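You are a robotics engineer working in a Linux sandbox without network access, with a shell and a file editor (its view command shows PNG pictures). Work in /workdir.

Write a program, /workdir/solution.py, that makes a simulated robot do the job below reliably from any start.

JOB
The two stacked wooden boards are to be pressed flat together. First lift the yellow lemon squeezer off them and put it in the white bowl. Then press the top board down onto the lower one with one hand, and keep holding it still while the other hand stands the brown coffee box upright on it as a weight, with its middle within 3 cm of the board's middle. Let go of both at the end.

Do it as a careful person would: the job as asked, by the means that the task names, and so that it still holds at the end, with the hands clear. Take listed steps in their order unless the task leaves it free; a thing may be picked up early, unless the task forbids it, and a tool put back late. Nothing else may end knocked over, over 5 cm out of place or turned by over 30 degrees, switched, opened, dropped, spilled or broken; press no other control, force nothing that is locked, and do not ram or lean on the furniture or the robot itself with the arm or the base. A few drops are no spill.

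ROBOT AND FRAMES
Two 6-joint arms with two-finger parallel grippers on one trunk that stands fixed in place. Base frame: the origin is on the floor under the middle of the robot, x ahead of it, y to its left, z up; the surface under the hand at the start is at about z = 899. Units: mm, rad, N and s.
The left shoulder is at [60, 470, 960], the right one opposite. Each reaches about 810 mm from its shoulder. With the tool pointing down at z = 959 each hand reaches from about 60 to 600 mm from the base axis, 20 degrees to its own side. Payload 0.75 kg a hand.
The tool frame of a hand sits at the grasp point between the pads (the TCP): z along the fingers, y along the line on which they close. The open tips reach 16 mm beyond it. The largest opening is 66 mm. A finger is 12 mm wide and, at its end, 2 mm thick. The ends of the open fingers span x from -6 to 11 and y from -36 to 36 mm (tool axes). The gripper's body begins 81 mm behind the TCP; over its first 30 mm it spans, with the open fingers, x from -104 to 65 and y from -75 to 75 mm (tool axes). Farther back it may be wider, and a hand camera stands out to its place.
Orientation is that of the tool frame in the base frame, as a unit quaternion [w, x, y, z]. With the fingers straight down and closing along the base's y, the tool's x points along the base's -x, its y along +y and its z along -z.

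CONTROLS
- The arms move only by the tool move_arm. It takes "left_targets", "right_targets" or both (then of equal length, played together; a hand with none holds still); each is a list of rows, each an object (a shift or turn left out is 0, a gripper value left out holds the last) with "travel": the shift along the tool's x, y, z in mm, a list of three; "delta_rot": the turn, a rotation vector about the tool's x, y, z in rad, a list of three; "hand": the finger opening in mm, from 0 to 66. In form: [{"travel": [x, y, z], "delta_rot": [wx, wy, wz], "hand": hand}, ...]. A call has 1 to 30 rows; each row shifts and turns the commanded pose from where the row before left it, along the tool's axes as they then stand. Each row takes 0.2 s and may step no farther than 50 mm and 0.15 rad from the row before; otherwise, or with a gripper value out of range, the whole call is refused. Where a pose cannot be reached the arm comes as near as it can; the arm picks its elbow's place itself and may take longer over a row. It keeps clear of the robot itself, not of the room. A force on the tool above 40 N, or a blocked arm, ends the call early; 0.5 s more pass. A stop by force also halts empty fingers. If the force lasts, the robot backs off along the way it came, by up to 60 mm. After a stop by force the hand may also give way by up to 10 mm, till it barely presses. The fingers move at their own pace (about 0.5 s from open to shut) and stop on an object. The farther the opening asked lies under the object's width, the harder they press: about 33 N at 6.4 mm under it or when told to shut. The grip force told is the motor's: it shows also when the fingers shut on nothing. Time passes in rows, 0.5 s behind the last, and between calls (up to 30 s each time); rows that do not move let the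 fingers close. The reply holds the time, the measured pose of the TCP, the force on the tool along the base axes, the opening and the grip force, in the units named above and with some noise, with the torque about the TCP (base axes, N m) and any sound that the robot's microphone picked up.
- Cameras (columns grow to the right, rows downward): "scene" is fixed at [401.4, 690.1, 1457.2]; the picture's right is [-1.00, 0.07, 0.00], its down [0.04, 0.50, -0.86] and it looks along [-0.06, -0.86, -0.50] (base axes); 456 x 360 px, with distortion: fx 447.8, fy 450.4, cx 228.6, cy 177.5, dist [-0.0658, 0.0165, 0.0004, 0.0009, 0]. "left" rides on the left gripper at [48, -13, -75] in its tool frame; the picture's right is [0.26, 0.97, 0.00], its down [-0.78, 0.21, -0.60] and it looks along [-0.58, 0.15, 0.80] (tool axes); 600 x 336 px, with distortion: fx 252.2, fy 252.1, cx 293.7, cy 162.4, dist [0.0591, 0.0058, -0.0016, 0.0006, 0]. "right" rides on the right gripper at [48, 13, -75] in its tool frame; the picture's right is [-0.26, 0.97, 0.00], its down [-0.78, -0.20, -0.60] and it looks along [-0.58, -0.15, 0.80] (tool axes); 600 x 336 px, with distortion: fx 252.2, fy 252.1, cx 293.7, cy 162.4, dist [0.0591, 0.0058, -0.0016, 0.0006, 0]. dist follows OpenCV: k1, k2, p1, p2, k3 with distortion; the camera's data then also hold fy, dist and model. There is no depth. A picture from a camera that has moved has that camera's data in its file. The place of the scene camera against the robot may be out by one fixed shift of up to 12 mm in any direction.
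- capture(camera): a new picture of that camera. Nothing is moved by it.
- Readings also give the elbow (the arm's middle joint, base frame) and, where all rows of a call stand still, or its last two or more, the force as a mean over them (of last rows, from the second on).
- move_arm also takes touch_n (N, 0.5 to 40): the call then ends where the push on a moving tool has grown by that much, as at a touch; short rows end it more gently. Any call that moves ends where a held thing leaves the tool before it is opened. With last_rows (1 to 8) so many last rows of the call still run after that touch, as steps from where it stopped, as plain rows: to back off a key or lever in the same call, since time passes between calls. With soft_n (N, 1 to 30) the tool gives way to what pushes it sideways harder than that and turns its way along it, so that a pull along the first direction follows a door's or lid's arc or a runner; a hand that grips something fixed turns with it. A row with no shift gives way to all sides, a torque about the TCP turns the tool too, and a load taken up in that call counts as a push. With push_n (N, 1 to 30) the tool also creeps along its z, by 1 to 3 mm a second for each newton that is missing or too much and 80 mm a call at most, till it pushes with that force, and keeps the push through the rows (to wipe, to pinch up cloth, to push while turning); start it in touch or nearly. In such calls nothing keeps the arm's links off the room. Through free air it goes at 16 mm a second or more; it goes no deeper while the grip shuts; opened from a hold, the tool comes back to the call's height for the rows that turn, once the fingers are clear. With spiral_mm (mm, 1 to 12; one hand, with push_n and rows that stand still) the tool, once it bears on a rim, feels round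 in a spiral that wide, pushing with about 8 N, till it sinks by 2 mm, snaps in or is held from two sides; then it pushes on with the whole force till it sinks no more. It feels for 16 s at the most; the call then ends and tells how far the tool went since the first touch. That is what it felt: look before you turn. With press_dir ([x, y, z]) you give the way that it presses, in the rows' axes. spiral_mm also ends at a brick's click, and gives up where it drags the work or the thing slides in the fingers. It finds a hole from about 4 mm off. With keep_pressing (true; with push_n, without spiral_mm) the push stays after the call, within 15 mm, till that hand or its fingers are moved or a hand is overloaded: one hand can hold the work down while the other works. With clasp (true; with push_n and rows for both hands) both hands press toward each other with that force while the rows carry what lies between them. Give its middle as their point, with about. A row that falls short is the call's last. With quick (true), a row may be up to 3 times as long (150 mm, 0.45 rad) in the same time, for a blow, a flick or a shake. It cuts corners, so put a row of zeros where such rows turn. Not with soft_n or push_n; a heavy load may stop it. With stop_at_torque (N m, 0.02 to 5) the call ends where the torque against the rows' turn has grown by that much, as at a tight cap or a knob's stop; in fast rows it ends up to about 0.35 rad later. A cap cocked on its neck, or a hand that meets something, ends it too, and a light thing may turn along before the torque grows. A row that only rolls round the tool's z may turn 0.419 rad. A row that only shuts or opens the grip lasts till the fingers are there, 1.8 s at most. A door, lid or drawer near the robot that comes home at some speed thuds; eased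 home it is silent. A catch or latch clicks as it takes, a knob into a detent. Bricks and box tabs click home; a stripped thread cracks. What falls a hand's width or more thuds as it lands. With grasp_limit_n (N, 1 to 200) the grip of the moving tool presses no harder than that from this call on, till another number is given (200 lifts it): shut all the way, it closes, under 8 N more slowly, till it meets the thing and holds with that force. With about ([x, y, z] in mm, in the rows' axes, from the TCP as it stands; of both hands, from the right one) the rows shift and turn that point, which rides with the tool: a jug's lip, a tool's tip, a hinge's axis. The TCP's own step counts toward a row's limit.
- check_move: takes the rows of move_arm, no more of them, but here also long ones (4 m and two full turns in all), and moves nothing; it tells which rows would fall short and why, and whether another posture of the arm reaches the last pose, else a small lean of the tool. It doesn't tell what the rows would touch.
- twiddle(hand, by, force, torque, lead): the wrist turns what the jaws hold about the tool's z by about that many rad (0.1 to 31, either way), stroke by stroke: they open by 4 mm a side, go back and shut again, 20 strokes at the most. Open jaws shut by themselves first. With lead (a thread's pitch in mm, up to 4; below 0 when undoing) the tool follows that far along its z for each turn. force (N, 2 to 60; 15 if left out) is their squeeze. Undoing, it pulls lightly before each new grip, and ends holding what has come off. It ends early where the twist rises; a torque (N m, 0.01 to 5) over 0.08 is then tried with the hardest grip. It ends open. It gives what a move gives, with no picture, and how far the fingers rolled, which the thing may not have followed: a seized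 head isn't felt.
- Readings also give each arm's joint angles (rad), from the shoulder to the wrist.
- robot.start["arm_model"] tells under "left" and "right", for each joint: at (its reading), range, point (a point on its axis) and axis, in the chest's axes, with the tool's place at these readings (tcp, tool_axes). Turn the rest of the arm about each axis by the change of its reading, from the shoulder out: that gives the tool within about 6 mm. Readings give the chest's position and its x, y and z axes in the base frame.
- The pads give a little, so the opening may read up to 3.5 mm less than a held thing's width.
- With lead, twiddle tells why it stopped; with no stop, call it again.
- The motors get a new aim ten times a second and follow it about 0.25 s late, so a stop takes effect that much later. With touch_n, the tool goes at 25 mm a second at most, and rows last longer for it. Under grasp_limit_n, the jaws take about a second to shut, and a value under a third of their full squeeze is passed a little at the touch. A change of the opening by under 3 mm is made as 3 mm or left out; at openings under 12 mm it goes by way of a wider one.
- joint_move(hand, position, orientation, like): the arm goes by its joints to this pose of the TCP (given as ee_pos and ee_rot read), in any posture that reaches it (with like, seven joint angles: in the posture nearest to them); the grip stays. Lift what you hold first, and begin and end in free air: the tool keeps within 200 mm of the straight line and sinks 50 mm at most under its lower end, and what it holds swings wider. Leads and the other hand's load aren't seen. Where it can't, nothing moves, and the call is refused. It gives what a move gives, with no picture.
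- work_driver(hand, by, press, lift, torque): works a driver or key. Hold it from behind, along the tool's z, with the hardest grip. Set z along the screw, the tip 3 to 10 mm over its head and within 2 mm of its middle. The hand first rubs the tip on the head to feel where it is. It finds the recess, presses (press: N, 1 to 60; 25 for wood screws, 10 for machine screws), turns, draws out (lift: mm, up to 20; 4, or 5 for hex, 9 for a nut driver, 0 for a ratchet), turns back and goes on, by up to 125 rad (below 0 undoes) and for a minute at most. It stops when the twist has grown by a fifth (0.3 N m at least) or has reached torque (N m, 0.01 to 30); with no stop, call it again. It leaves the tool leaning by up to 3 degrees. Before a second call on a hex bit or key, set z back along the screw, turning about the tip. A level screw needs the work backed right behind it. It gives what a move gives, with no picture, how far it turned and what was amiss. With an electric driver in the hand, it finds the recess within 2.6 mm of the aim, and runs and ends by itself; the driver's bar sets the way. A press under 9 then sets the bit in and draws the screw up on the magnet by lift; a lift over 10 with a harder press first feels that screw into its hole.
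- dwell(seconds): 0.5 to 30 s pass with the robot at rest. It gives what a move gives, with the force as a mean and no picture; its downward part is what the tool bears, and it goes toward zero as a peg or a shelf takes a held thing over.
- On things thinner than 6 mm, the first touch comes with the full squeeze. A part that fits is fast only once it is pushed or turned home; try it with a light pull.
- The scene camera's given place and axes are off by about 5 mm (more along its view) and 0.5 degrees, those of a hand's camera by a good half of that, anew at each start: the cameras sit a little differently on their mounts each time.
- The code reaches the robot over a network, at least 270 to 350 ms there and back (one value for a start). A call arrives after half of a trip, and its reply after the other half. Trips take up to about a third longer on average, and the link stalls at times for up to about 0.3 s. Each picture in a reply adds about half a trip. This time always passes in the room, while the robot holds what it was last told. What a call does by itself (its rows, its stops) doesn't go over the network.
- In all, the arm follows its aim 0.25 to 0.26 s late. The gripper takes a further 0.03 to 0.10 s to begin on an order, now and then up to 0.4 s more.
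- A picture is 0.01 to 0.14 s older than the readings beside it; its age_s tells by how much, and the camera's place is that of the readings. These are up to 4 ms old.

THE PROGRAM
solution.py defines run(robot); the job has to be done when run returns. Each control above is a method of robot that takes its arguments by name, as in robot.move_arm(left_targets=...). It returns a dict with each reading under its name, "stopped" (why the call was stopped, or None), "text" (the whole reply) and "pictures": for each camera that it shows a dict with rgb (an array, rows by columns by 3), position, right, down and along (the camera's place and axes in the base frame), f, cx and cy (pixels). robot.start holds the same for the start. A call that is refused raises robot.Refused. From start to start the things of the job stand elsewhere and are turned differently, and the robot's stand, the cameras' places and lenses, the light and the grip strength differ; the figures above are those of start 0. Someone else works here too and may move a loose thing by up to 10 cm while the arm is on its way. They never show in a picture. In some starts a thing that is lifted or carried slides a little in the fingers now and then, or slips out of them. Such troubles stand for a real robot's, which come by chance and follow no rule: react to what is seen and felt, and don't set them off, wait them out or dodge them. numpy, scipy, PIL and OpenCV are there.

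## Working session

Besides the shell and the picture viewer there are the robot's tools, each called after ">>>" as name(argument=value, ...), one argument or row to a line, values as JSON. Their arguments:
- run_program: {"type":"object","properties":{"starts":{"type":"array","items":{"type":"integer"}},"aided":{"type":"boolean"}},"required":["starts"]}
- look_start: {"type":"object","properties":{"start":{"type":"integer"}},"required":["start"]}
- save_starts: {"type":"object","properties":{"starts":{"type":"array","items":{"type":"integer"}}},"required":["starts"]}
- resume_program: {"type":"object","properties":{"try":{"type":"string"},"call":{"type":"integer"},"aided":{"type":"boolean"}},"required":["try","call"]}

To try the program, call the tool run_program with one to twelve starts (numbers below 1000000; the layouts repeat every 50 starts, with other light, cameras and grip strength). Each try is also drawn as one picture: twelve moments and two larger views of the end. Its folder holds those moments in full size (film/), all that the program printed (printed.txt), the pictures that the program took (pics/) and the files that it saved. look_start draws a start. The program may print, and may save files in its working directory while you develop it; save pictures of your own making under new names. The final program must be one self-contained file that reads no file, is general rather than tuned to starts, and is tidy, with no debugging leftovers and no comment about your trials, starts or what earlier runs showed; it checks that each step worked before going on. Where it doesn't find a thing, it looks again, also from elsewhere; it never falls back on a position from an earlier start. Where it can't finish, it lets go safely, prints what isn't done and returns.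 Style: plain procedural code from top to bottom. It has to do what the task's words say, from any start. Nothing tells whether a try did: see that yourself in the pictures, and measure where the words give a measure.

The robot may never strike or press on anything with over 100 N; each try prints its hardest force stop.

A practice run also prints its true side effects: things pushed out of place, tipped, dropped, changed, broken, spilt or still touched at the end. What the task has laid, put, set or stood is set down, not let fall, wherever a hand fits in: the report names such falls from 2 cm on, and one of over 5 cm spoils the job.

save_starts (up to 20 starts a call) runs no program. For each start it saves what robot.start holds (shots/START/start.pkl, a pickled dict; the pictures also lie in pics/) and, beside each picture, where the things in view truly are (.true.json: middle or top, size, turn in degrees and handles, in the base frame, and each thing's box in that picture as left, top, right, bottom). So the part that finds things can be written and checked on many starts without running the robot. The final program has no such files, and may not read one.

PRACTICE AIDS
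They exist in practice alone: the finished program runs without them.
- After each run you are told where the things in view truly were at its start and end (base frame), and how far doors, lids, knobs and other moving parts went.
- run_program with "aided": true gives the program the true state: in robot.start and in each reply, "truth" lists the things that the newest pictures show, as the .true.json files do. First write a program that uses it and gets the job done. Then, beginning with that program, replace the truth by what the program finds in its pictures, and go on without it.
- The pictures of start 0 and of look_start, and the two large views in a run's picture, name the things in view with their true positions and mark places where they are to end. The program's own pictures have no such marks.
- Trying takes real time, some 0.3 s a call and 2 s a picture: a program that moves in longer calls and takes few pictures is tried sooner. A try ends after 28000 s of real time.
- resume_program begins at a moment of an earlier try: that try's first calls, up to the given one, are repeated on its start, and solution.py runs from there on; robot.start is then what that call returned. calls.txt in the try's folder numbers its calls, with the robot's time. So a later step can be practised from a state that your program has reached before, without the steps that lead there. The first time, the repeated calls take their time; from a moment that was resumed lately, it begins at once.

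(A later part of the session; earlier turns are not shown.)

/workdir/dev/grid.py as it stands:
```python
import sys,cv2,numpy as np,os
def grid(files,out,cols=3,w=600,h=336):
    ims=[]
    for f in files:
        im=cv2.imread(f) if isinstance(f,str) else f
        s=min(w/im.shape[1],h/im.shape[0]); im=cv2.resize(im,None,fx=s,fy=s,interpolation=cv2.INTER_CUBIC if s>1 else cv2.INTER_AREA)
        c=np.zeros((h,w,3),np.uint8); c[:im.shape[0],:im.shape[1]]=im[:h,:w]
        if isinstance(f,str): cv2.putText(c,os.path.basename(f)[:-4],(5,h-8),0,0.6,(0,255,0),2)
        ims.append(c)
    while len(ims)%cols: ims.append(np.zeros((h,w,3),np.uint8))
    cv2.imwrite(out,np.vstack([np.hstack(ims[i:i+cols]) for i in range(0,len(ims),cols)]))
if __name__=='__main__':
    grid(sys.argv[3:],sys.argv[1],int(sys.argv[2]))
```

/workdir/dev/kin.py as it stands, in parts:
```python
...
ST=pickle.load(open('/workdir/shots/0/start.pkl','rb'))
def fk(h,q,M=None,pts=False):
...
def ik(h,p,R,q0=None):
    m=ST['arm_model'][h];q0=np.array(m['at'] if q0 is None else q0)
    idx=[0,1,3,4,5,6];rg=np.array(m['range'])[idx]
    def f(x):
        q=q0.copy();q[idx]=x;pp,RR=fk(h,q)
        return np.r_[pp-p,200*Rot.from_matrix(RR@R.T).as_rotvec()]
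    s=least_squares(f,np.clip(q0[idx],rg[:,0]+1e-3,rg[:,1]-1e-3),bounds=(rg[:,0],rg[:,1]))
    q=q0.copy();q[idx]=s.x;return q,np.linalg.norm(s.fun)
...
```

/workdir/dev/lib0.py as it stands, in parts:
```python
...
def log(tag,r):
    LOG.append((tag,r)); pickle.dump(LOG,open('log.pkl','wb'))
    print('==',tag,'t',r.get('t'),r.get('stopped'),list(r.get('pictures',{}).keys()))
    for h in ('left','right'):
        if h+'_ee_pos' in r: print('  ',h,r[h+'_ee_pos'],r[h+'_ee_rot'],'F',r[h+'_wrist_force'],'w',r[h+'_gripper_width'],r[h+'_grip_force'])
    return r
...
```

View /workdir/dev/t.png

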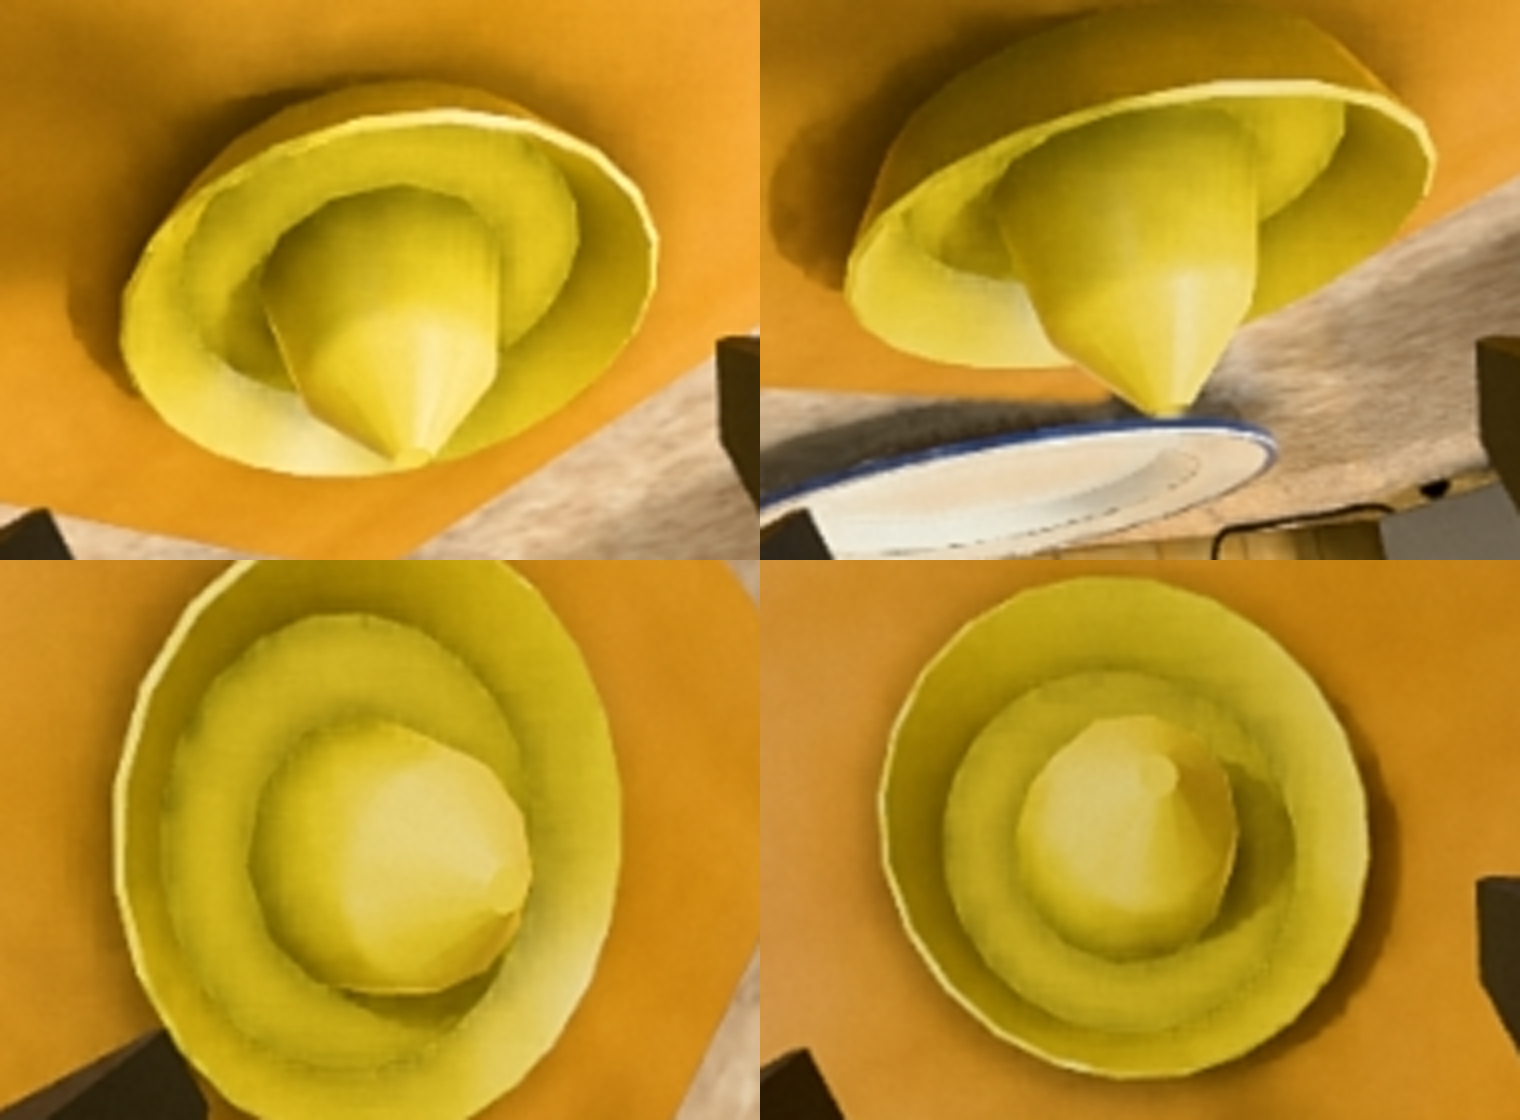

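```bash
cd /workdir; cat > dev/ov.py <<'EOF'
import numpy as np,cv2,pickle,sys,itertools
sys.path.insert(0,'/workdir/dev')
from grid import grid
from scipy.spatial.transform import Rotation as Rot
def project(pic,P,R=None,c=None):
    R=np.array([pic['right'],pic['down'],pic['along']]) if R is None else R
    c=pic['position'] if c is None else c
    q=(np.asarray(P,float)-c)@R.T
    x=q[...,0]/q[...,2];y=q[...,1]/q[...,2];k1,k2,p1,p2,k3=pic['dist'];r=x*x+y*y
    g=1+k1*r+k2*r*r
    return np.stack([pic['f']*(x*g+2*p1*x*y+p2*(r+2*x*x))+pic['cx'],pic['fy']*(y*g+p1*(r+2*y*y)+2*p2*x*y)+pic['cy']],-1),q[...,2]
def cuboid(c,s,yaw):
    V=np.array(list(itertools.product((-.5,.5),repeat=3)))
    E=[(a,b) for a in range(8) for b in range(a) if np.abs(V[a]-V[b]).sum()==1]
    V=Rot.from_euler('z',yaw,degrees=True).apply(V*s)+c
    return np.vstack([np.linspace(V[a],V[b],40) for a,b in E])
def ring(c,r,z):
    a=np.linspace(0,2*np.pi,60);return np.c_[c[0]+r*np.cos(a),c[1]+r*np.sin(a),a*0+z]
def draw(pic,truth,R=None,c=None,s=1):
    im=cv2.resize(pic['rgb'][:,:,::-1].copy(),None,fx=s,fy=s,interpolation=cv2.INTER_CUBIC);P=[]
    for t in truth:
        if t['name'] in('wooden board','ground coffee box'): P.append(cuboid(t['centre'],t['size'],t['yaw']))
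        if t['name']=='cereal bowl': P.append(ring(t['centre'],69,959))
        if t['name']=='lemon squeezer': P+= [ring(t['centre'],42,t['centre'][2]-2),ring(t['centre'],3,t['centre'][2]+18)]
    uv,z=project(pic,np.vstack(P),R,c)
    for (u,v),zz in zip((uv+.5)*s-.5,z):
        if zz>10 and abs(u)<3000 and abs(v)<3000: cv2.circle(im,(int(round(u)),int(round(v))),0 if s==1 else 1,(255,0,0),-1)
    return im
if __name__=='__main__':
    L=pickle.load(open(sys.argv[1]+'/log.pkl','rb'))
    ims=[draw(p,r['truth']) for t,r in L for c,p in r['pictures'].items()]
    grid([ims[i] for i in map(int,sys.argv[2:])],'dev/t.png',3)
EOF
python3 dev/ov.py runs/003_start1 1 2 3 4 6 8 10 12 14
```

```text
(no output)
```

View /workdir/dev/t.png

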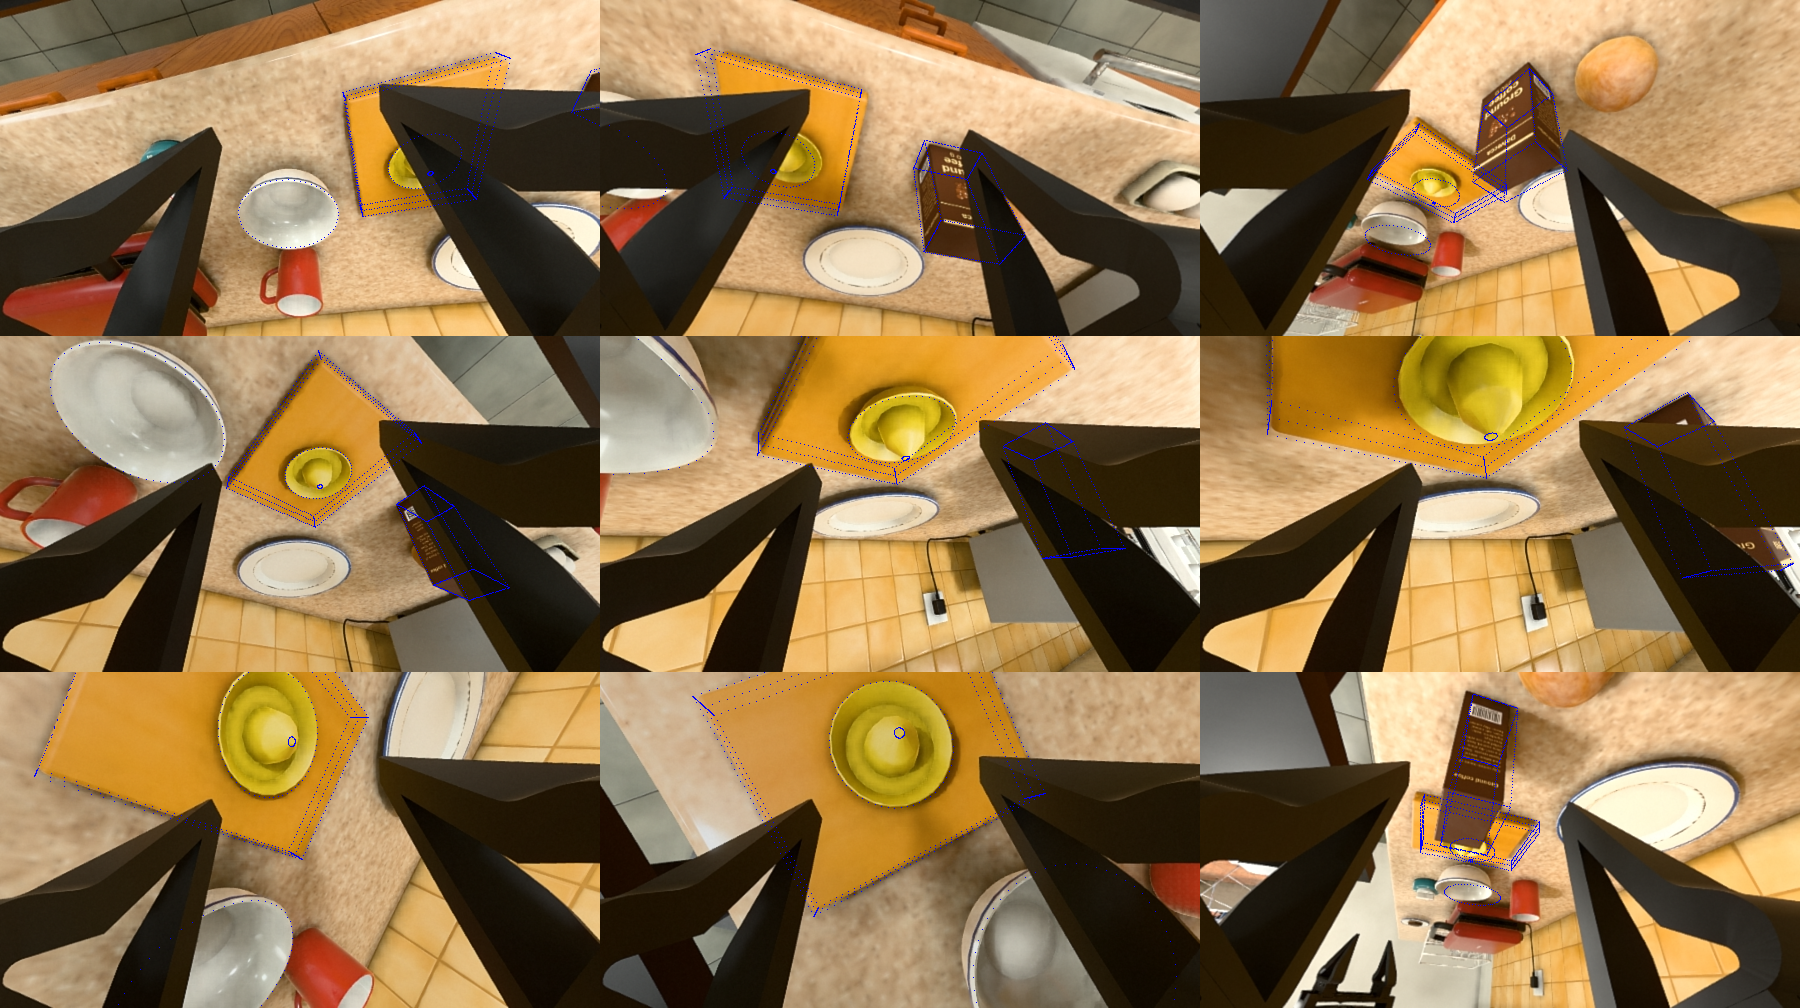

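```bash
cd /workdir; cat > dev/ov2.py <<'EOF'
from ov import *
import json
ims=[]
for s in map(int,sys.argv[1:]):
    st=pickle.load(open(f'shots/{s}/start.pkl','rb'))['pictures']
    tr=[t for c in ['scene','left','right'] for t in json.load(open(f'shots/{s}/pics/000_{c}.true.json'))['things']]
    for c in ['left','right']: ims.append(draw(st[c],tr))
grid(ims,'dev/t.png',4,450,252)
EOF
python3 dev/ov2.py 0 2 3 4 5 6 7 8 9 10 11 12 13 14
```

```text
(no output)
```

View /workdir/dev/t.png

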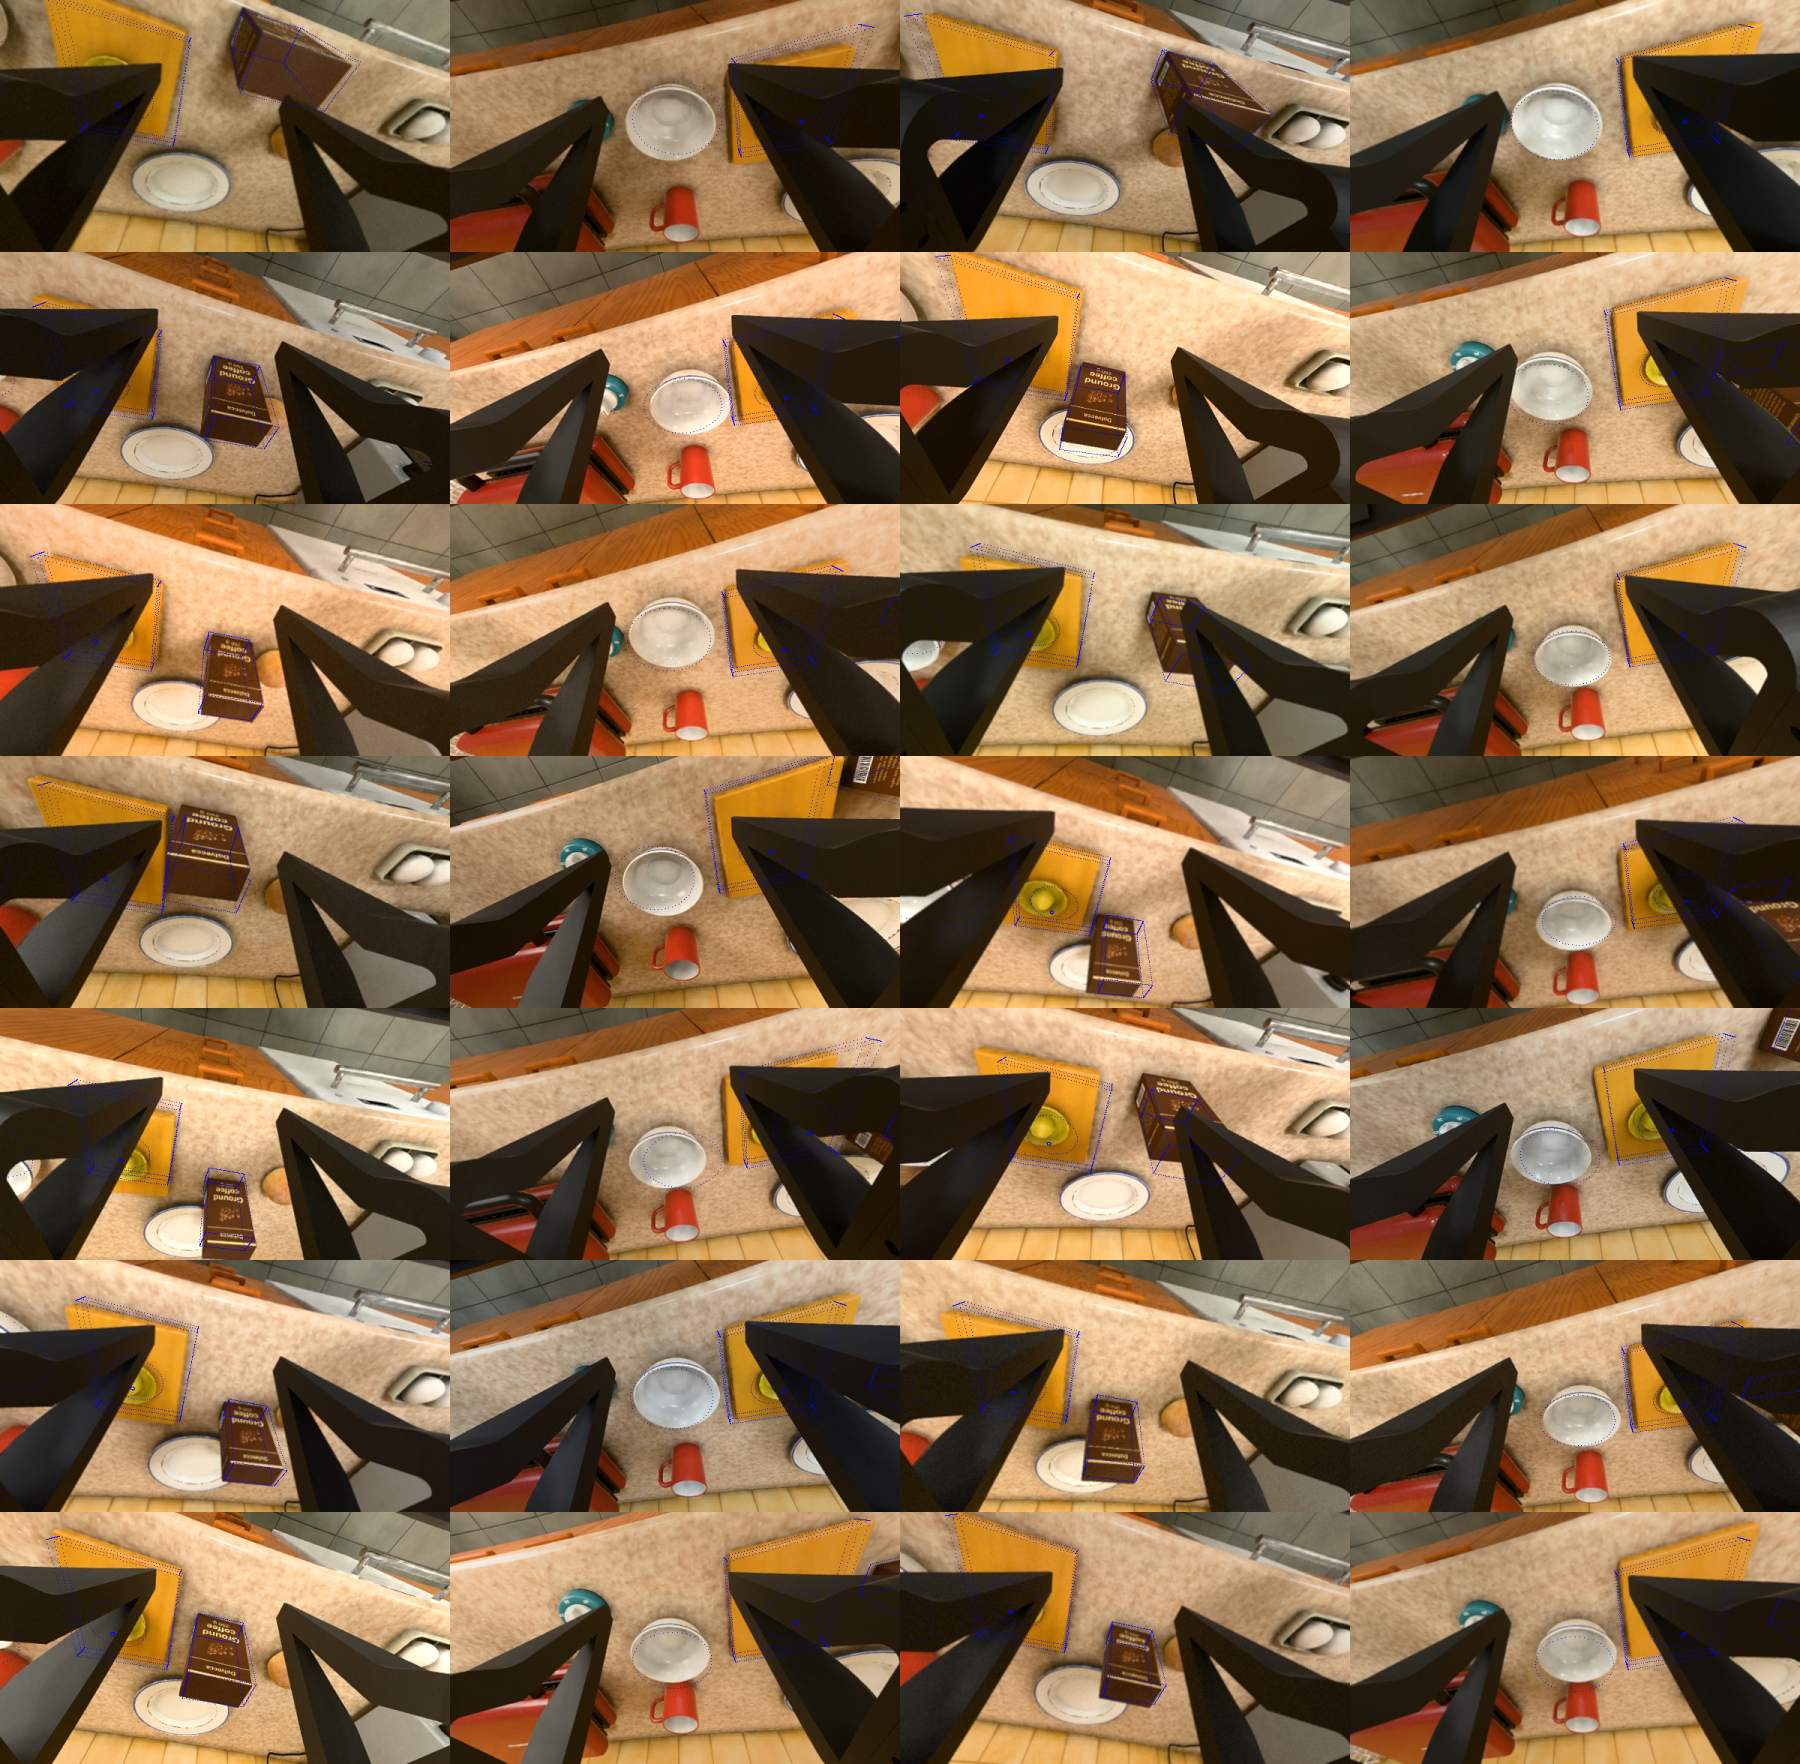

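```bash
cd /workdir; cat > dev/lag.py <<'EOF'
from kin import *
import kin,sys
np.set_printoptions(precision=1,suppress=True,linewidth=200)
L=pickle.load(open(sys.argv[1]+'/log.pkl','rb'))
kin.ST['arm_model']=L[0][1]['arm_model']
prev={h:np.array(L[0][1][h+'_joint angles']) for h in('left','right')}
for t,r in L:
    if 'cmd' not in r: continue
    h,p,R=r['cmd'];qm=np.array(r[h+'_joint angles'])
    q,e=ik(h,p,R,qm);idx=[0,1,3,4,5,6]
    print(t,h[0],'dq',np.degrees(qm-prev[h])[idx],'err',np.round(1000*(qm-q)[idx]),'fk',fk(h,qm)[0]-r[h+'_ee_pos'],r[h+'_wrist_force'])
    prev[h]=qm
EOF
python3 dev/lag.py runs/003_start1
```

```text
l park l dq [-28.4 -32.7  35.2   5.  -11.8 -87. ] err [-8.  8.  4.  7. -5. -0.] fk [ 0.  -0.1 -0.6] [9.2, -6.9, 8.6]
r1 r dq [ -8.5   1.6  -0.5  -0.3 -11.4 -59.3] err [ 4. -8. -1. -5. 12.  8.] fk [-0.2  0.3  0.2] [-10.5, -12.6, -8.3]
r2 r dq [ -0.1  -0.7  14.6   0.2 -22.4  -0.1] err [ 3. 22. -6. -2. 12.  6.] fk [-0.2  0.4  0.7] [12.3, 15.5, 4.5]
r3 r dq [ -0.1  -2.2  13.6   0.2 -26.2  -0.2] err [ 1. 26. -5.  2. 12.  3.] fk [ 0.1  0.1 -0.3] [11.8, 13.8, 2.1]
r4 r dq [ 0.   6.4 -5.4 -0.1 -2.4 -0.1] err [  1. -13.  14.  -0.   7.   1.] fk [-0.   0.1 -0.6] [-8.6, -12.4, -1.6]
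r5 r dq [ 0.   6.6 -8.2  0.   1.1  0. ] err [ 1. -8.  6. -0.  1.  1.] fk [-0.2  0.4 -0. ] [-11.3, -13.3, -4.0]
r6 r dq [ -0.1 -11.9  27.7   0.2 -34.   -0.3] err [ -1.  26. -11.   2.  15.  -3.] fk [0.5 0.1 0.7] [11.3, 12.0, -1.2]
r7 r dq [  0.    0.  -15.5   0.   28.1  -0.1] err [ -1. -14.  16.   3. -13.  -6.] fk [ 0.5 -0.2  0.1] [-8.9, -13.0, -4.3]
r8 r dq [ 0.   0.4 -0.9  0.1  0.9 89.7] err [ -1.  -7.  -0.   4.   3. -10.] fk [-0.   0.2  0.7] [0.9, 2.0, 4.3]
r9 r dq [-0.1  6.9 -3.2  0.1 -3.2  0.2] err [ -3. -11.   9.   5.   9.  -7.] fk [ 0.6 -0.4 -0.1] [-10.0, -11.4, -0.8]
r10 r dq [ 0.1 -5.   3.   0.1  2.9 59.6] err [ -1.  25.  -3.   8.  -1. -15.] fk [-0.3  0.   0.5] [10.8, 14.4, 1.0]
r11 r dq [   0.    -0.2    0.2   -0.2    0.3 -149. ] err [-1. 23. -0.  5.  2.  3.] fk [0.4 0.4 0.2] [6.8, 7.9, -0.7]
r12 r dq [  0.1  -9.1 -11.3  -0.3  50.2  -0.1] err [ 1. 26.  2. -0. -5.  1.] fk [ 0.1 -0.3 -0.2] [1.1, 1.3, -6.9]
l1 l dq [-21.8  15.3  -8.9  14.9  -1.9 -50.3] err [ -5. -15.  23.   5.  -7.   0.] fk [ 0.2  0.  -0.4] [-14.4, 2.3, -10.3]
l2 l dq [-11.9   0.1  13.1  25.3  -5.7 -16.8] err [-9. 16. -5.  6. 13. -5.] fk [0.2 0.3 0.2] [12.3, -1.1, 4.5]
l3 l dq [ 7.7  0.   3.1  0.6 -8.4  2.5] err [-16.   3.  -2.   8.  11. -16.] fk [ 0.4  0.1 -0.4] [6.5, -0.1, 6.1]
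l4 l dq [ 5.   0.3  0.8  0.3 -4.9  2.2] err [-11. -11.   2.   9.   5. -14.] fk [ 0.4  0.1 -0. ] [0.9, 1.6, 5.3]
```

```bash
cd /workdir; cat > dev/aided1.py <<'EOF'
import numpy as np, pickle
from scipy.spatial.transform import Rotation as Rot
LOG=[];S={}
UP=np.array([0,0,1.])
SH={'left':np.array([60,470,960.]),'right':np.array([60,-470,960.])}
def pose(h):
    r=S['r'];q=r[h+'_ee_rot']; return np.array(r[h+'_ee_pos'],float), Rot.from_quat([q[1],q[2],q[3],q[0]]).as_matrix()
def tool(head,tilt,roll=0):
    return Rot.from_euler('ZY',[head,-tilt],degrees=True).as_matrix()@np.diag([-1.,1,-1])@Rot.from_euler('z',roll,degrees=True).as_matrix()
def heading(h,p): return np.degrees(np.arctan2(p[1]-SH[h][1],p[0]-SH[h][0]))
def tilt_for(h,p,hd,least,reach=572):
    for t in range(least,70):
        if np.linalg.norm(p-200*tool(hd,t)[:,2]-SH[h])<reach: break
    return t
def note(tag,h,r,p=None):
    S['r']=r;LOG.append((tag,r))
    print(tag,h[0],'t',r['t'],r['stopped'],r[h+'_ee_pos'],'' if p is None else np.round(pose(h)[0]-p,1),'F',r[h+'_wrist_force'],'w',r[h+'_gripper_width'],r[h+'_grip_force'], r.get('sound',''))
def move(robot,h,p,R,tag,step=25,hand=None,**k):
    p0,R0=pose(h);rv=Rot.from_matrix(R0.T@R).as_rotvec()
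    n=int(min(30,max(1,np.ceil(np.linalg.norm(p-p0)/step),np.ceil(np.linalg.norm(rv)/0.12))))
    rows=[]
    for i in range(n):
        Ri=R0@Rot.from_rotvec(rv*i/n).as_matrix()
        rows.append({'travel':(Ri.T@(p-p0)/n).tolist(),'delta_rot':(rv/n).tolist()})
        if hand is not None: rows[-1]['hand']=hand
    r=robot.move_arm(**{h+'_targets':rows},**k);note(tag,h,r,p);return r
def settle(robot,h,p,R,tag,tol=2,tries=7,**k):
    for i in range(tries):
        move(robot,h,p,R,tag,**k)
        if np.linalg.norm(pose(h)[0]-p)<tol: break
def grip(robot,h,w,tag,**k):
    r=robot.move_arm(**{h+'_targets':[{'hand':w}]},**k);note(tag,h,r)
def cap(robot,c,tag):
    r=robot.capture(camera=c);LOG.append(('cap '+tag,r))
    for t in r.get('truth',[]):
        if t['name'] in('lemon squeezer','ground coffee box','cereal bowl'): print('      ',t['name'],t['centre'],t['yaw'],t['tilt'],end='')
    print()
    return r
def truth(name):
    return np.array([t for g,r in LOG for t in r.get('truth',[]) if t['name']==name][-1]['centre'])
def run(robot):
    try: job(robot)
    finally: pickle.dump(LOG,open('log.pkl','wb'))
def job(robot):
    S['r']=robot.start;LOG.append(('start',robot.start))
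    sq=truth('lemon squeezer');bowl=truth('cereal bowl');bd=truth('wooden board');bx=truth('ground coffee box')
    move(robot,'left',np.array([260,330,1150.]),tool(-50,5),'park')
    cap(robot,'left','park');cap(robot,'scene','park')
    g=np.array([sq[0],sq[1],950.]);hd=heading('right',g);t=tilt_for('right',g,hd,20);R=tool(hd,t);print('tilt',t)
    u=np.array([np.cos(np.radians(hd)),np.sin(np.radians(hd)),0])
    move(robot,'right',g-130*u+140*UP,tool(hd,15),'look1');cap(robot,'right','look1')
    settle(robot,'right',g-45*R[:,2],R,'look2',hand=54);cap(robot,'right','look2')
    settle(robot,'right',g,R,'grasp',step=10);cap(robot,'right','grasp')
    grip(robot,'right',0,'shut',grasp_limit_n=15);cap(robot,'right','shut')
    settle(robot,'right',g+60*UP,R,'lift',tol=8,step=10);cap(robot,'right','lift')
    hb=heading('right',bowl);R=tool(hb,max(t-12,18))
    b=np.array([bowl[0],bowl[1],1005.])
    settle(robot,'right',b,R,'over bowl',tol=4);cap(robot,'right','over bowl');cap(robot,'scene','over bowl')
    b[2]=965;settle(robot,'right',b,R,'in bowl',tol=4,step=10);cap(robot,'right','in bowl')
    b[2]=915;r=move(robot,'right',b,R,'touch',step=4,touch_n=5);print(r['text']);cap(robot,'right','touch');cap(robot,'scene','touch')
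    grip(robot,'right',54,'open');cap(robot,'right','open')
    p=pose('right')[0];move(robot,'right',p+80*UP-10*u,R,'up',step=15);cap(robot,'right','up')
    tip=np.array([bd[0]-72,bd[1]-45,924.]);hd=35;t=tilt_for('right',tip+15*UP,hd,25);R=tool(hd,t);print('tilt',t)
    p=tip-16*R[:,2]+4*UP
    move(robot,'right',p+90*UP,R,'over press');cap(robot,'right','over press')
    settle(robot,'right',p+25*UP,R,'near press',hand=0,tol=4,step=15)
    r=move(robot,'right',p-20*UP,R,'touch',step=4,touch_n=4)
    Rm=pose('right')[1]
    r=robot.move_arm(right_targets=[{}]*8,push_n=10,keep_pressing=True,press_dir=(Rm.T@-UP).tolist());note('press','right',r);print(r['text'])
    cap(robot,'right','press');cap(robot,'scene','press')
    g=np.array([bx[0],bx[1],1012.]);R=tool(-90,45)
    move(robot,'left',g+[0,120,130],tool(-90,15),'look1');cap(robot,'left','look1')
    move(robot,'left',g+[0,70,85],tool(-90,30),'look1b');cap(robot,'left','look1b')
    settle(robot,'left',g-75*R[:,2],R,'look2');cap(robot,'left','look2')
    settle(robot,'left',g,R,'grasp',step=10);cap(robot,'left','grasp')
    grip(robot,'left',0,'shut',grasp_limit_n=20);cap(robot,'left','shut')
    settle(robot,'left',g+50*UP,R,'lift',tol=6,step=10);cap(robot,'left','lift')
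    R=tool(-68,45);p=np.array([bd[0],bd[1],1012+24+22.])
    settle(robot,'left',p,R,'over board',tol=4,step=15);cap(robot,'left','over board');cap(robot,'scene','over board')
    r=move(robot,'left',p-50*UP,R,'touch',step=4,touch_n=6);cap(robot,'left','touch')
    print(S['r']['right_ee_pos'],S['r']['right_wrist_force'])
    grip(robot,'left',66,'open');cap(robot,'left','open')
    move(robot,'left',pose('left')[0]-110*R[:,2],R,'back',step=12);cap(robot,'left','back')
    print(S['r']['right_ee_pos'],S['r']['right_wrist_force'])
    p,R=pose('right');move(robot,'right',p-60*R[:,2]+30*UP,R,'back',step=12);cap(robot,'scene','end')
EOF
cp dev/aided1.py solution.py
```

```text
(no output)
```

>>> run_program(
  starts=[1],
  aided=true,
)

```text
start 1: the program ran to its end; ended at 90 s after 70 calls; force stops 0; side effects: lemon squeezer was let fall 2 cm into its place; picture: runs/004_start1/film.png
truly, at the start (base frame, mm): lemon squeezer middle [440.0, 0.0, 942.0], turned 90.0 degrees; cereal bowl middle [476.0, -184.0, 930.0], turned 9.0 degrees; wooden board middle [440.0, 0.0, 918.0], turned 180.0 degrees; ground coffee box middle [413.0, 218.0, 970.0], turned 90.0 degrees; wooden board middle [440.0, 0.0, 906.0], turned 180.0 degrees; kitchen timer dial middle [388.0, -330.0, 932.0], turned to 0.0 degrees (shut 0.0, open 327.0); kitchen timer middle [388.0, -330.0, 912.0], turned -90.0 degrees; bread roll middle [468.0, 330.0, 923.0]; red mug middle [650.0, -229.0, 946.0], turned -85.0 degrees
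truly, at the end (base frame, mm): lemon squeezer middle [477.0, -183.0, 925.0], turned 75.0 degrees; cereal bowl middle [476.0, -184.0, 930.0], turned 9.0 degrees; wooden board middle [440.0, 0.0, 918.0], turned -180.0 degrees; ground coffee box middle [445.0, 10.0, 994.0], turned 112.0 degrees; wooden board middle [440.0, 0.0, 906.0], turned -180.0 degrees; kitchen timer dial middle [388.0, -330.0, 932.0], turned to 0.0 degrees (shut 0.0, open 327.0); kitchen timer middle [388.0, -330.0, 912.0], turned -90.0 degrees; bread roll middle [468.0, 330.0, 923.0]; dinner plate middle [688.0, 150.0, 912.0], turned -93.0 degrees; red mug middle [650.0, -229.0, 946.0], turned -85.0 degrees
truly, parts that move: kitchen timer dial turns from 0 (shut) to 327 (open) degrees: 0 at the start, 0 to 0 on the way, 0 at the end; dishwasher start button slides from 0 (shut) to 2 (open) mm: -0 at the start, -0 to -0 on the way, -0 at the end; cloth drawer slides from 0 (shut) to 408 (open) mm: -0 at the start, -0 to -0 on the way, -0 at the end; sandwich press plate turns from 0 (shut) to 100 (open) degrees: -0 at the start, -0 to -0 on the way, -0 at the end
.7, 217.9, 1043.0] [  2.7  -0.1 -19. ] F [1.7, -1.7, -11.3] w 49.0 19.0 
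lift l t 66.7 None [413.7, 219.4, 1061.5] [ 0.7  1.4 -0.5] F [0.9, -0.6, -11.3] w 49.0 19.1 
       lemon squeezer [477.0, -183.0, 925.0] 75.0 0       cereal bowl [476.0, -184.0, 930.0] 9.0 0       ground coffee box [414.0, 220.0, 1020.0] 90.0 1
over board l t 71.2 None [444.7, 8.1, 1077.3] [ 4.7  8.1 19.3] F [-8.5, 15.8, -6.9] w 48.7 19.3 
over board l t 72.5 None [447.2, 4.7, 1075.5] [ 7.2  4.7 17.5] F [-3.0, 14.0, 5.8] w 48.7 18.7 
over board l t 73.8 None [449.3, 5.4, 1067.2] [9.3 5.4 9.2] F [-0.1, 18.7, 7.1] w 48.7 18.2 
over board l t 74.9 None [449.0, 5.4, 1067.0] [9.  5.4 9. ] F [19.3, 5.3, 23.0] w 48.4 18.2 
over board l t 76.2 None [449.3, 7.1, 1062.7] [9.3 7.1 4.7] F [19.9, 11.4, 21.9] w 48.4 18.0 
over board l t 77.3 None [449.2, 8.0, 1060.9] [9.2 8.  2.9] F [23.9, 16.4, 23.8] w 48.4 18.2 
over board l t 78.4 None [447.9, 9.7, 1059.4] [7.9 9.7 1.4] F [19.2, 25.3, 19.4] w 48.4 17.9 
       lemon squeezer [477.0, -183.0, 925.0] 75.0 0       cereal bowl [476.0, -184.0, 930.0] 9.0 0       ground coffee box [446.0, 6.0, 1019.0] 113.0 2
       lemon squeezer [477.0, -183.0, 925.0] 75.0 0       cereal bowl [476.0, -184.0, 930.0] 9.0 0       ground coffee box [446.0, 6.0, 1019.0] 113.0 2
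touch l t 80.8 stopped in row 1 (left hand): the force on the tool changed by as much as was asked (hand on the other arm); the commanded pose now lies on the row's line, as far along as the tool got [447.5, 10.0, 1035.4] [ 7.5 10.  27.4] F [6.7, -5.7, 3.7] w 48.7 19.2 
       lemon squeezer [477.0, -183.0, 925.0] 75.0 0       cereal bowl [476.0, -184.0, 930.0] 9.0 0       ground coffee box [445.0, 9.0, 996.0] 111.0 2
[365.0, -45.0, 941.8] [-4.6, -7.2, 11.6]
open l t 83.1 None [453.8, 15.1, 1035.0]  F [8.0, -2.8, 4.3] w 65.4 0.0 
       lemon squeezer [477.0, -183.0, 925.0] 75.0 0       cereal bowl [476.0, -184.0, 930.0] 9.0 0       ground coffee box [446.0, 11.0, 994.0] 112.0 0
back l t 86.5 None [421.4, 80.6, 1108.1] [-3.3 -6.6 -4.7] F [13.4, -12.2, 3.7] w 65.7 0.1 
       lemon squeezer [477.0, -183.0, 925.0] 75.0 0       cereal bowl [476.0, -184.0, 930.0] 9.0 0       ground coffee box [446.0, 11.0, 994.0] 112.0 0
[365.1, -44.7, 941.9] [-3.8, -5.3, 12.4]
back r t 89.6 None [345.2, -61.5, 991.2] [  1.5  -1.1 -34.5] F [0.6, 0.1, -8.8] w 0.0 17.0 
       lemon squeezer [477.0, -183.0, 925.0] 75.0 0       cereal bowl [476.0, -184.0, 930.0] 9.0 0       ground coffee box [445.0, 10.0, 994.0] 112.0 0
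```

```bash
cd /workdir; grep -v '^ *$' runs/004_start1/printed.txt | grep -v -e '^left_' -e '^right_' -e chest | sed 's/cereal bowl.*ground coffee//' | cut -c1-260 | head -90; python3 dev/grid.py dev/t.png 4 $(ls runs/004_start1/pics/*.png | grep -v /000_); python3 -c "
import cv2;a=cv2.imread('dev/t.png');cv2.imwrite('dev/t.png',cv2.resize(a,None,fx=.75,fy=.75,interpolation=cv2.INTER_AREA))"
```

```text
park l t 2.8 None [261.7, 328.7, 1148.9] [ 1.7 -1.3 -1.1] F [8.0, -7.0, 7.1] w 66.0 0.1 
       lemon squeezer [440.0, 0.0, 942.0] 90.0 0        box [413.0, 218.0, 970.0] 90.0 0
       lemon squeezer [440.0, 0.0, 942.0] 90.0 0        box [413.0, 218.0, 970.0] 90.0 0
tilt 20
look1 r t 6.5 None [356.3, -102.6, 1096.3] [-2.  -1.5  6.3] F [-2.4, -2.2, 2.6] w 66.0 0.0 
       lemon squeezer [440.0, 0.0, 942.0] 90.0 0        box [413.0, 218.0, 970.0] 90.0 0
look2 r t 9.4 None [428.5, -13.4, 988.5] [-1.8 -1.4 -3.8] F [-13.1, -16.6, -4.0] w 53.9 0.1 
look2 r t 10.4 None [430.8, -10.3, 992.2] [ 0.5  1.7 -0.1] F [-16.2, -18.5, -4.6] w 53.9 0.0 
       lemon squeezer [440.0, 0.0, 942.0] 90.0 0        box [413.0, 218.0, 970.0] 90.0 0
grasp r t 12.9 None [441.2, 0.3, 951.2] [1.2 0.3 1.2] F [-7.4, -8.9, 0.8] w 53.9 0.0 
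       lemon squeezer [440.0, 0.0, 942.0] 90.0 0        box [413.0, 218.0, 970.0] 90.0 0
shut r t 15.4 None [442.4, 0.9, 949.4]  F [-15.2, -19.4, 0.2] w 36.3 12.5 
       lemon squeezer [441.0, -1.0, 943.0] 90.0 0        box [413.0, 218.0, 970.0] 90.0 0
lift r t 18.2 None [440.7, -0.3, 1009.1] [ 0.7 -0.3 -0.9] F [-16.4, -22.7, -9.0] w 36.3 13.3 
       lemon squeezer [439.0, -2.0, 1002.0] 90.0 0        box [413.0, 218.0, 970.0] 90.0 0
over bowl r t 21.6 None [475.8, -181.8, 990.4] [ -0.2   2.2 -14.6] F [14.1, 10.3, 1.1] w 34.1 15.2 
over bowl r t 22.7 None [475.5, -184.2, 1003.7] [-0.5 -0.2 -1.3] F [9.1, 7.0, -4.1] w 34.1 15.9 
       lemon squeezer [475.0, -185.0, 993.0] 74.0 1        box [413.0, 218.0, 970.0] 90.0 0
       lemon squeezer [475.0, -185.0, 993.0] 74.0 1        box [413.0, 218.0, 970.0] 90.0 0
in bowl r t 25.6 None [476.9, -185.5, 979.6] [ 0.9 -1.5 14.6] F [7.1, 4.1, 4.8] w 34.1 15.7 
in bowl r t 26.8 None [476.2, -184.6, 971.2] [ 0.2 -0.6  6.2] F [2.3, 0.3, 5.4] w 34.1 15.6 
in bowl r t 27.9 None [475.1, -182.9, 964.1] [-0.9  1.1 -0.9] F [-4.6, -3.4, 1.1] w 34.1 15.9 
       lemon squeezer [475.0, -183.0, 952.0] 74.0 1        box [413.0, 218.0, 970.0] 90.0 0
touch r t 29.9 stopped in row 3 (right hand): the force on the tool changed by as much as was asked; the commanded pose now lies on the row's line, as far along as the tool got [473.8, -184.1, 959.8] [-2.2 -0.1 44.8] F [-5.4, -4.4, -4.5] w 34.1 16.2 
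t: 29.9
right joints allow a turn about the tool's z of: [2.967, -2.967]
stopped in row 3 (right hand): the force on the tool changed by as much as was asked; the commanded pose now lies on the row's line, as far along as the tool got
       lemon squeezer [473.0, -184.0, 948.0] 74.0 1        box [413.0, 218.0, 970.0] 90.0 0
       lemon squeezer [473.0, -184.0, 949.0] 74.0 1        box [413.0, 218.0, 970.0] 90.0 0
open r t 32.7 None [473.7, -184.0, 960.1]  F [-4.9, -3.6, -2.8] w 54.2 0.2 
       lemon squeezer [477.0, -183.0, 925.0] 75.0 0        box [413.0, 218.0, 970.0] 90.0 0
up r t 35.3 None [468.8, -188.2, 1028.8] [  1.4   3.6 -11.3] F [1.6, 1.0, -8.1] w 54.2 0.0 
       lemon squeezer [477.0, -183.0, 925.0] 75.0 0        box [413.0, 218.0, 970.0] 90.0 0
tilt 25
over press r t 38.3 None [361.1, -53.7, 1043.2] [-1.4 -4.8 10.7] F [-3.9, -7.7, -4.9] w 54.2 0.1 
       lemon squeezer [477.0, -183.0, 925.0] 75.0 0        box [413.0, 218.0, 970.0] 90.0 0
near press r t 41.5 None [364.5, -46.5, 976.0] [2.  2.4 8.5] F [-2.5, -5.3, 2.2] w 10.2 0.0 
near press r t 42.5 None [363.0, -46.8, 970.6] [0.5 2.1 3.1] F [-1.5, -1.0, 3.8] w 0.0 17.2 
touch r t 44.1 stopped in row 3 (right hand): the force on the tool changed by as much as was asked; the commanded pose now lies on the row's line, as far along as the tool got [361.8, -49.2, 968.3] [-0.7 -0.3 45.8] F [-5.7, -10.5, -4.2] w 0.0 17.2 
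press r t 46.6 None [363.5, -46.7, 945.7]  F [1.4, 1.0, 5.9] w 0.0 17.3 
t: 46.6
right joints allow a turn about the tool's z of: [2.443, -3.491]
       lemon squeezer [477.0, -183.0, 925.0] 75.0 0        box [413.0, 218.0, 970.0] 90.0 0
       lemon squeezer [477.0, -183.0, 925.0] 75.0 0        box [413.0, 218.0, 970.0] 90.0 0
look1 l t 50.0 None [410.4, 337.0, 1141.9] [-2.6 -1.  -0.1] F [-14.4, 2.5, -11.0] w 66.0 0.1 
       lemon squeezer [477.0, -183.0, 925.0] 75.0 0        box [413.0, 218.0, 970.0] 90.0 0
look1b l t 52.1 None [418.3, 289.7, 1090.5] [ 5.3  1.7 -6.5] F [16.3, -3.1, 6.3] w 66.0 0.0 
       lemon squeezer [477.0, -183.0, 925.0] 75.0 0        box [413.0, 218.0, 970.0] 90.0 0
look2 l t 54.1 None [413.4, 269.9, 1064.3] [ 0.4 -1.1 -0.7] F [15.0, -2.5, 3.8] w 66.0 0.0 
       lemon squeezer [477.0, -183.0, 925.0] 75.0 0        box [413.0, 218.0, 970.0] 90.0 0
grasp l t 57.1 None [411.8, 219.7, 1023.9] [-1.2  1.7 11.9] F [2.2, 0.8, 5.9] w 66.0 0.0 
grasp l t 58.5 None [412.6, 217.1, 1010.2] [-0.4 -0.9 -1.8] F [-9.8, 4.3, -1.7] w 66.0 0.0 
grasp l t 59.5 None [412.4, 217.1, 1010.0] [-0.6 -0.9 -2. ] F [-11.0, 4.4, -2.2] w 66.0 0.1 
grasp l t 60.6 None [412.2, 216.9, 1011.7] [-0.8 -1.1 -0.3] F [-11.9, 3.1, -3.2] w 66.0 0.2 
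       lemon squeezer [477.0, -183.0, 925.0] 75.0 0        box [413.0, 218.0, 970.0] 90.0 0
shut l t 62.8 None [412.4, 217.1, 1013.0]  F [-12.8, 2.9, 0.7] w 49.0 19.3 
       lemon squeezer [477.0, -183.0, 925.0] 75.0 0        box [412.0, 218.0, 970.0] 90.0 0
lift l t 65.4 None [415.7, 217.9, 1043.0] [  2.7  -0.1 -19. ] F [1.7, -1.7, -11.3] w 49.0 19.0 
lift l t 66.7 None [413.7, 219.4, 1061.5] [ 0.7  1.4 -0.5] F [0.9, -0.6, -11.3] w 49.0 19.1 
       lemon squeezer [477.0, -183.0, 925.0] 75.0 0        box [414.0, 220.0, 1020.0] 90.0 1
over board l t 71.2 None [444.7, 8.1, 1077.3] [ 4.7  8.1 19.3] F [-8.5, 15.8, -6.9] w 48.7 19.3 
over board l t 72.5 None [447.2, 4.7, 1075.5] [ 7.2  4.7 17.5] F [-3.0, 14.0, 5.8] w 48.7 18.7 
over board l t 73.8 None [449.3, 5.4, 1067.2] [9.3 5.4 9.2] F [-0.1, 18.7, 7.1] w 48.7 18.2 
over board l t 74.9 None [449.0, 5.4, 1067.0] [9.  5.4 9. ] F [19.3, 5.3, 23.0] w 48.4 18.2 
over board l t 76.2 None [449.3, 7.1, 1062.7] [9.3 7.1 4.7] F [19.9, 11.4, 21.9] w 48.4 18.0 
over board l t 77.3 None [449.2, 8.0, 1060.9] [9.2 8.  2.9] F [23.9, 16.4, 23.8] w 48.4 18.2 
over board l t 78.4 None [447.9, 9.7, 1059.4] [7.9 9.7 1.4] F [19.2, 25.3, 19.4] w 48.4 17.9 
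       lemon squeezer [477.0, -183.0, 925.0] 75.0 0        box [446.0, 6.0, 1019.0] 113.0 2
       lemon squeezer [477.0, -183.0, 925.0] 75.0 0        box [446.0, 6.0, 1019.0] 113.0 2
touch l t 80.8 stopped in row 1 (left hand): the force on the tool changed by as much as was asked (hand on the other arm); the commanded pose now lies on the row's line, as far along as the tool got [447.5, 10.0, 1035.4] [ 7.5 10.  27.4] F [6.7, -5.7, 3.7] w 
       lemon squeezer [477.0, -183.0, 925.0] 75.0 0        box [445.0, 9.0, 996.0] 111.0 2
[365.0, -45.0, 941.8] [-4.6, -7.2, 11.6]
open l t 83.1 None [453.8, 15.1, 1035.0]  F [8.0, -2.8, 4.3] w 65.4 0.0 
       lemon squeezer [477.0, -183.0, 925.0] 75.0 0        box [446.0, 11.0, 994.0] 112.0 0
back l t 86.5 None [421.4, 80.6, 1108.1] [-3.3 -6.6 -4.7] F [13.4, -12.2, 3.7] w 65.7 0.1 
       lemon squeezer [477.0, -183.0, 925.0] 75.0 0        box [446.0, 11.0, 994.0] 112.0 0
[365.1, -44.7, 941.9] [-3.8, -5.3, 12.4]
back r t 89.6 None [345.2, -61.5, 991.2] [  1.5  -1.1 -34.5] F [0.6, 0.1, -8.8] w 0.0 17.0 
       lemon squeezer [477.0, -183.0, 925.0] 75.0 0        box [445.0, 10.0, 994.0] 112.0 0
```

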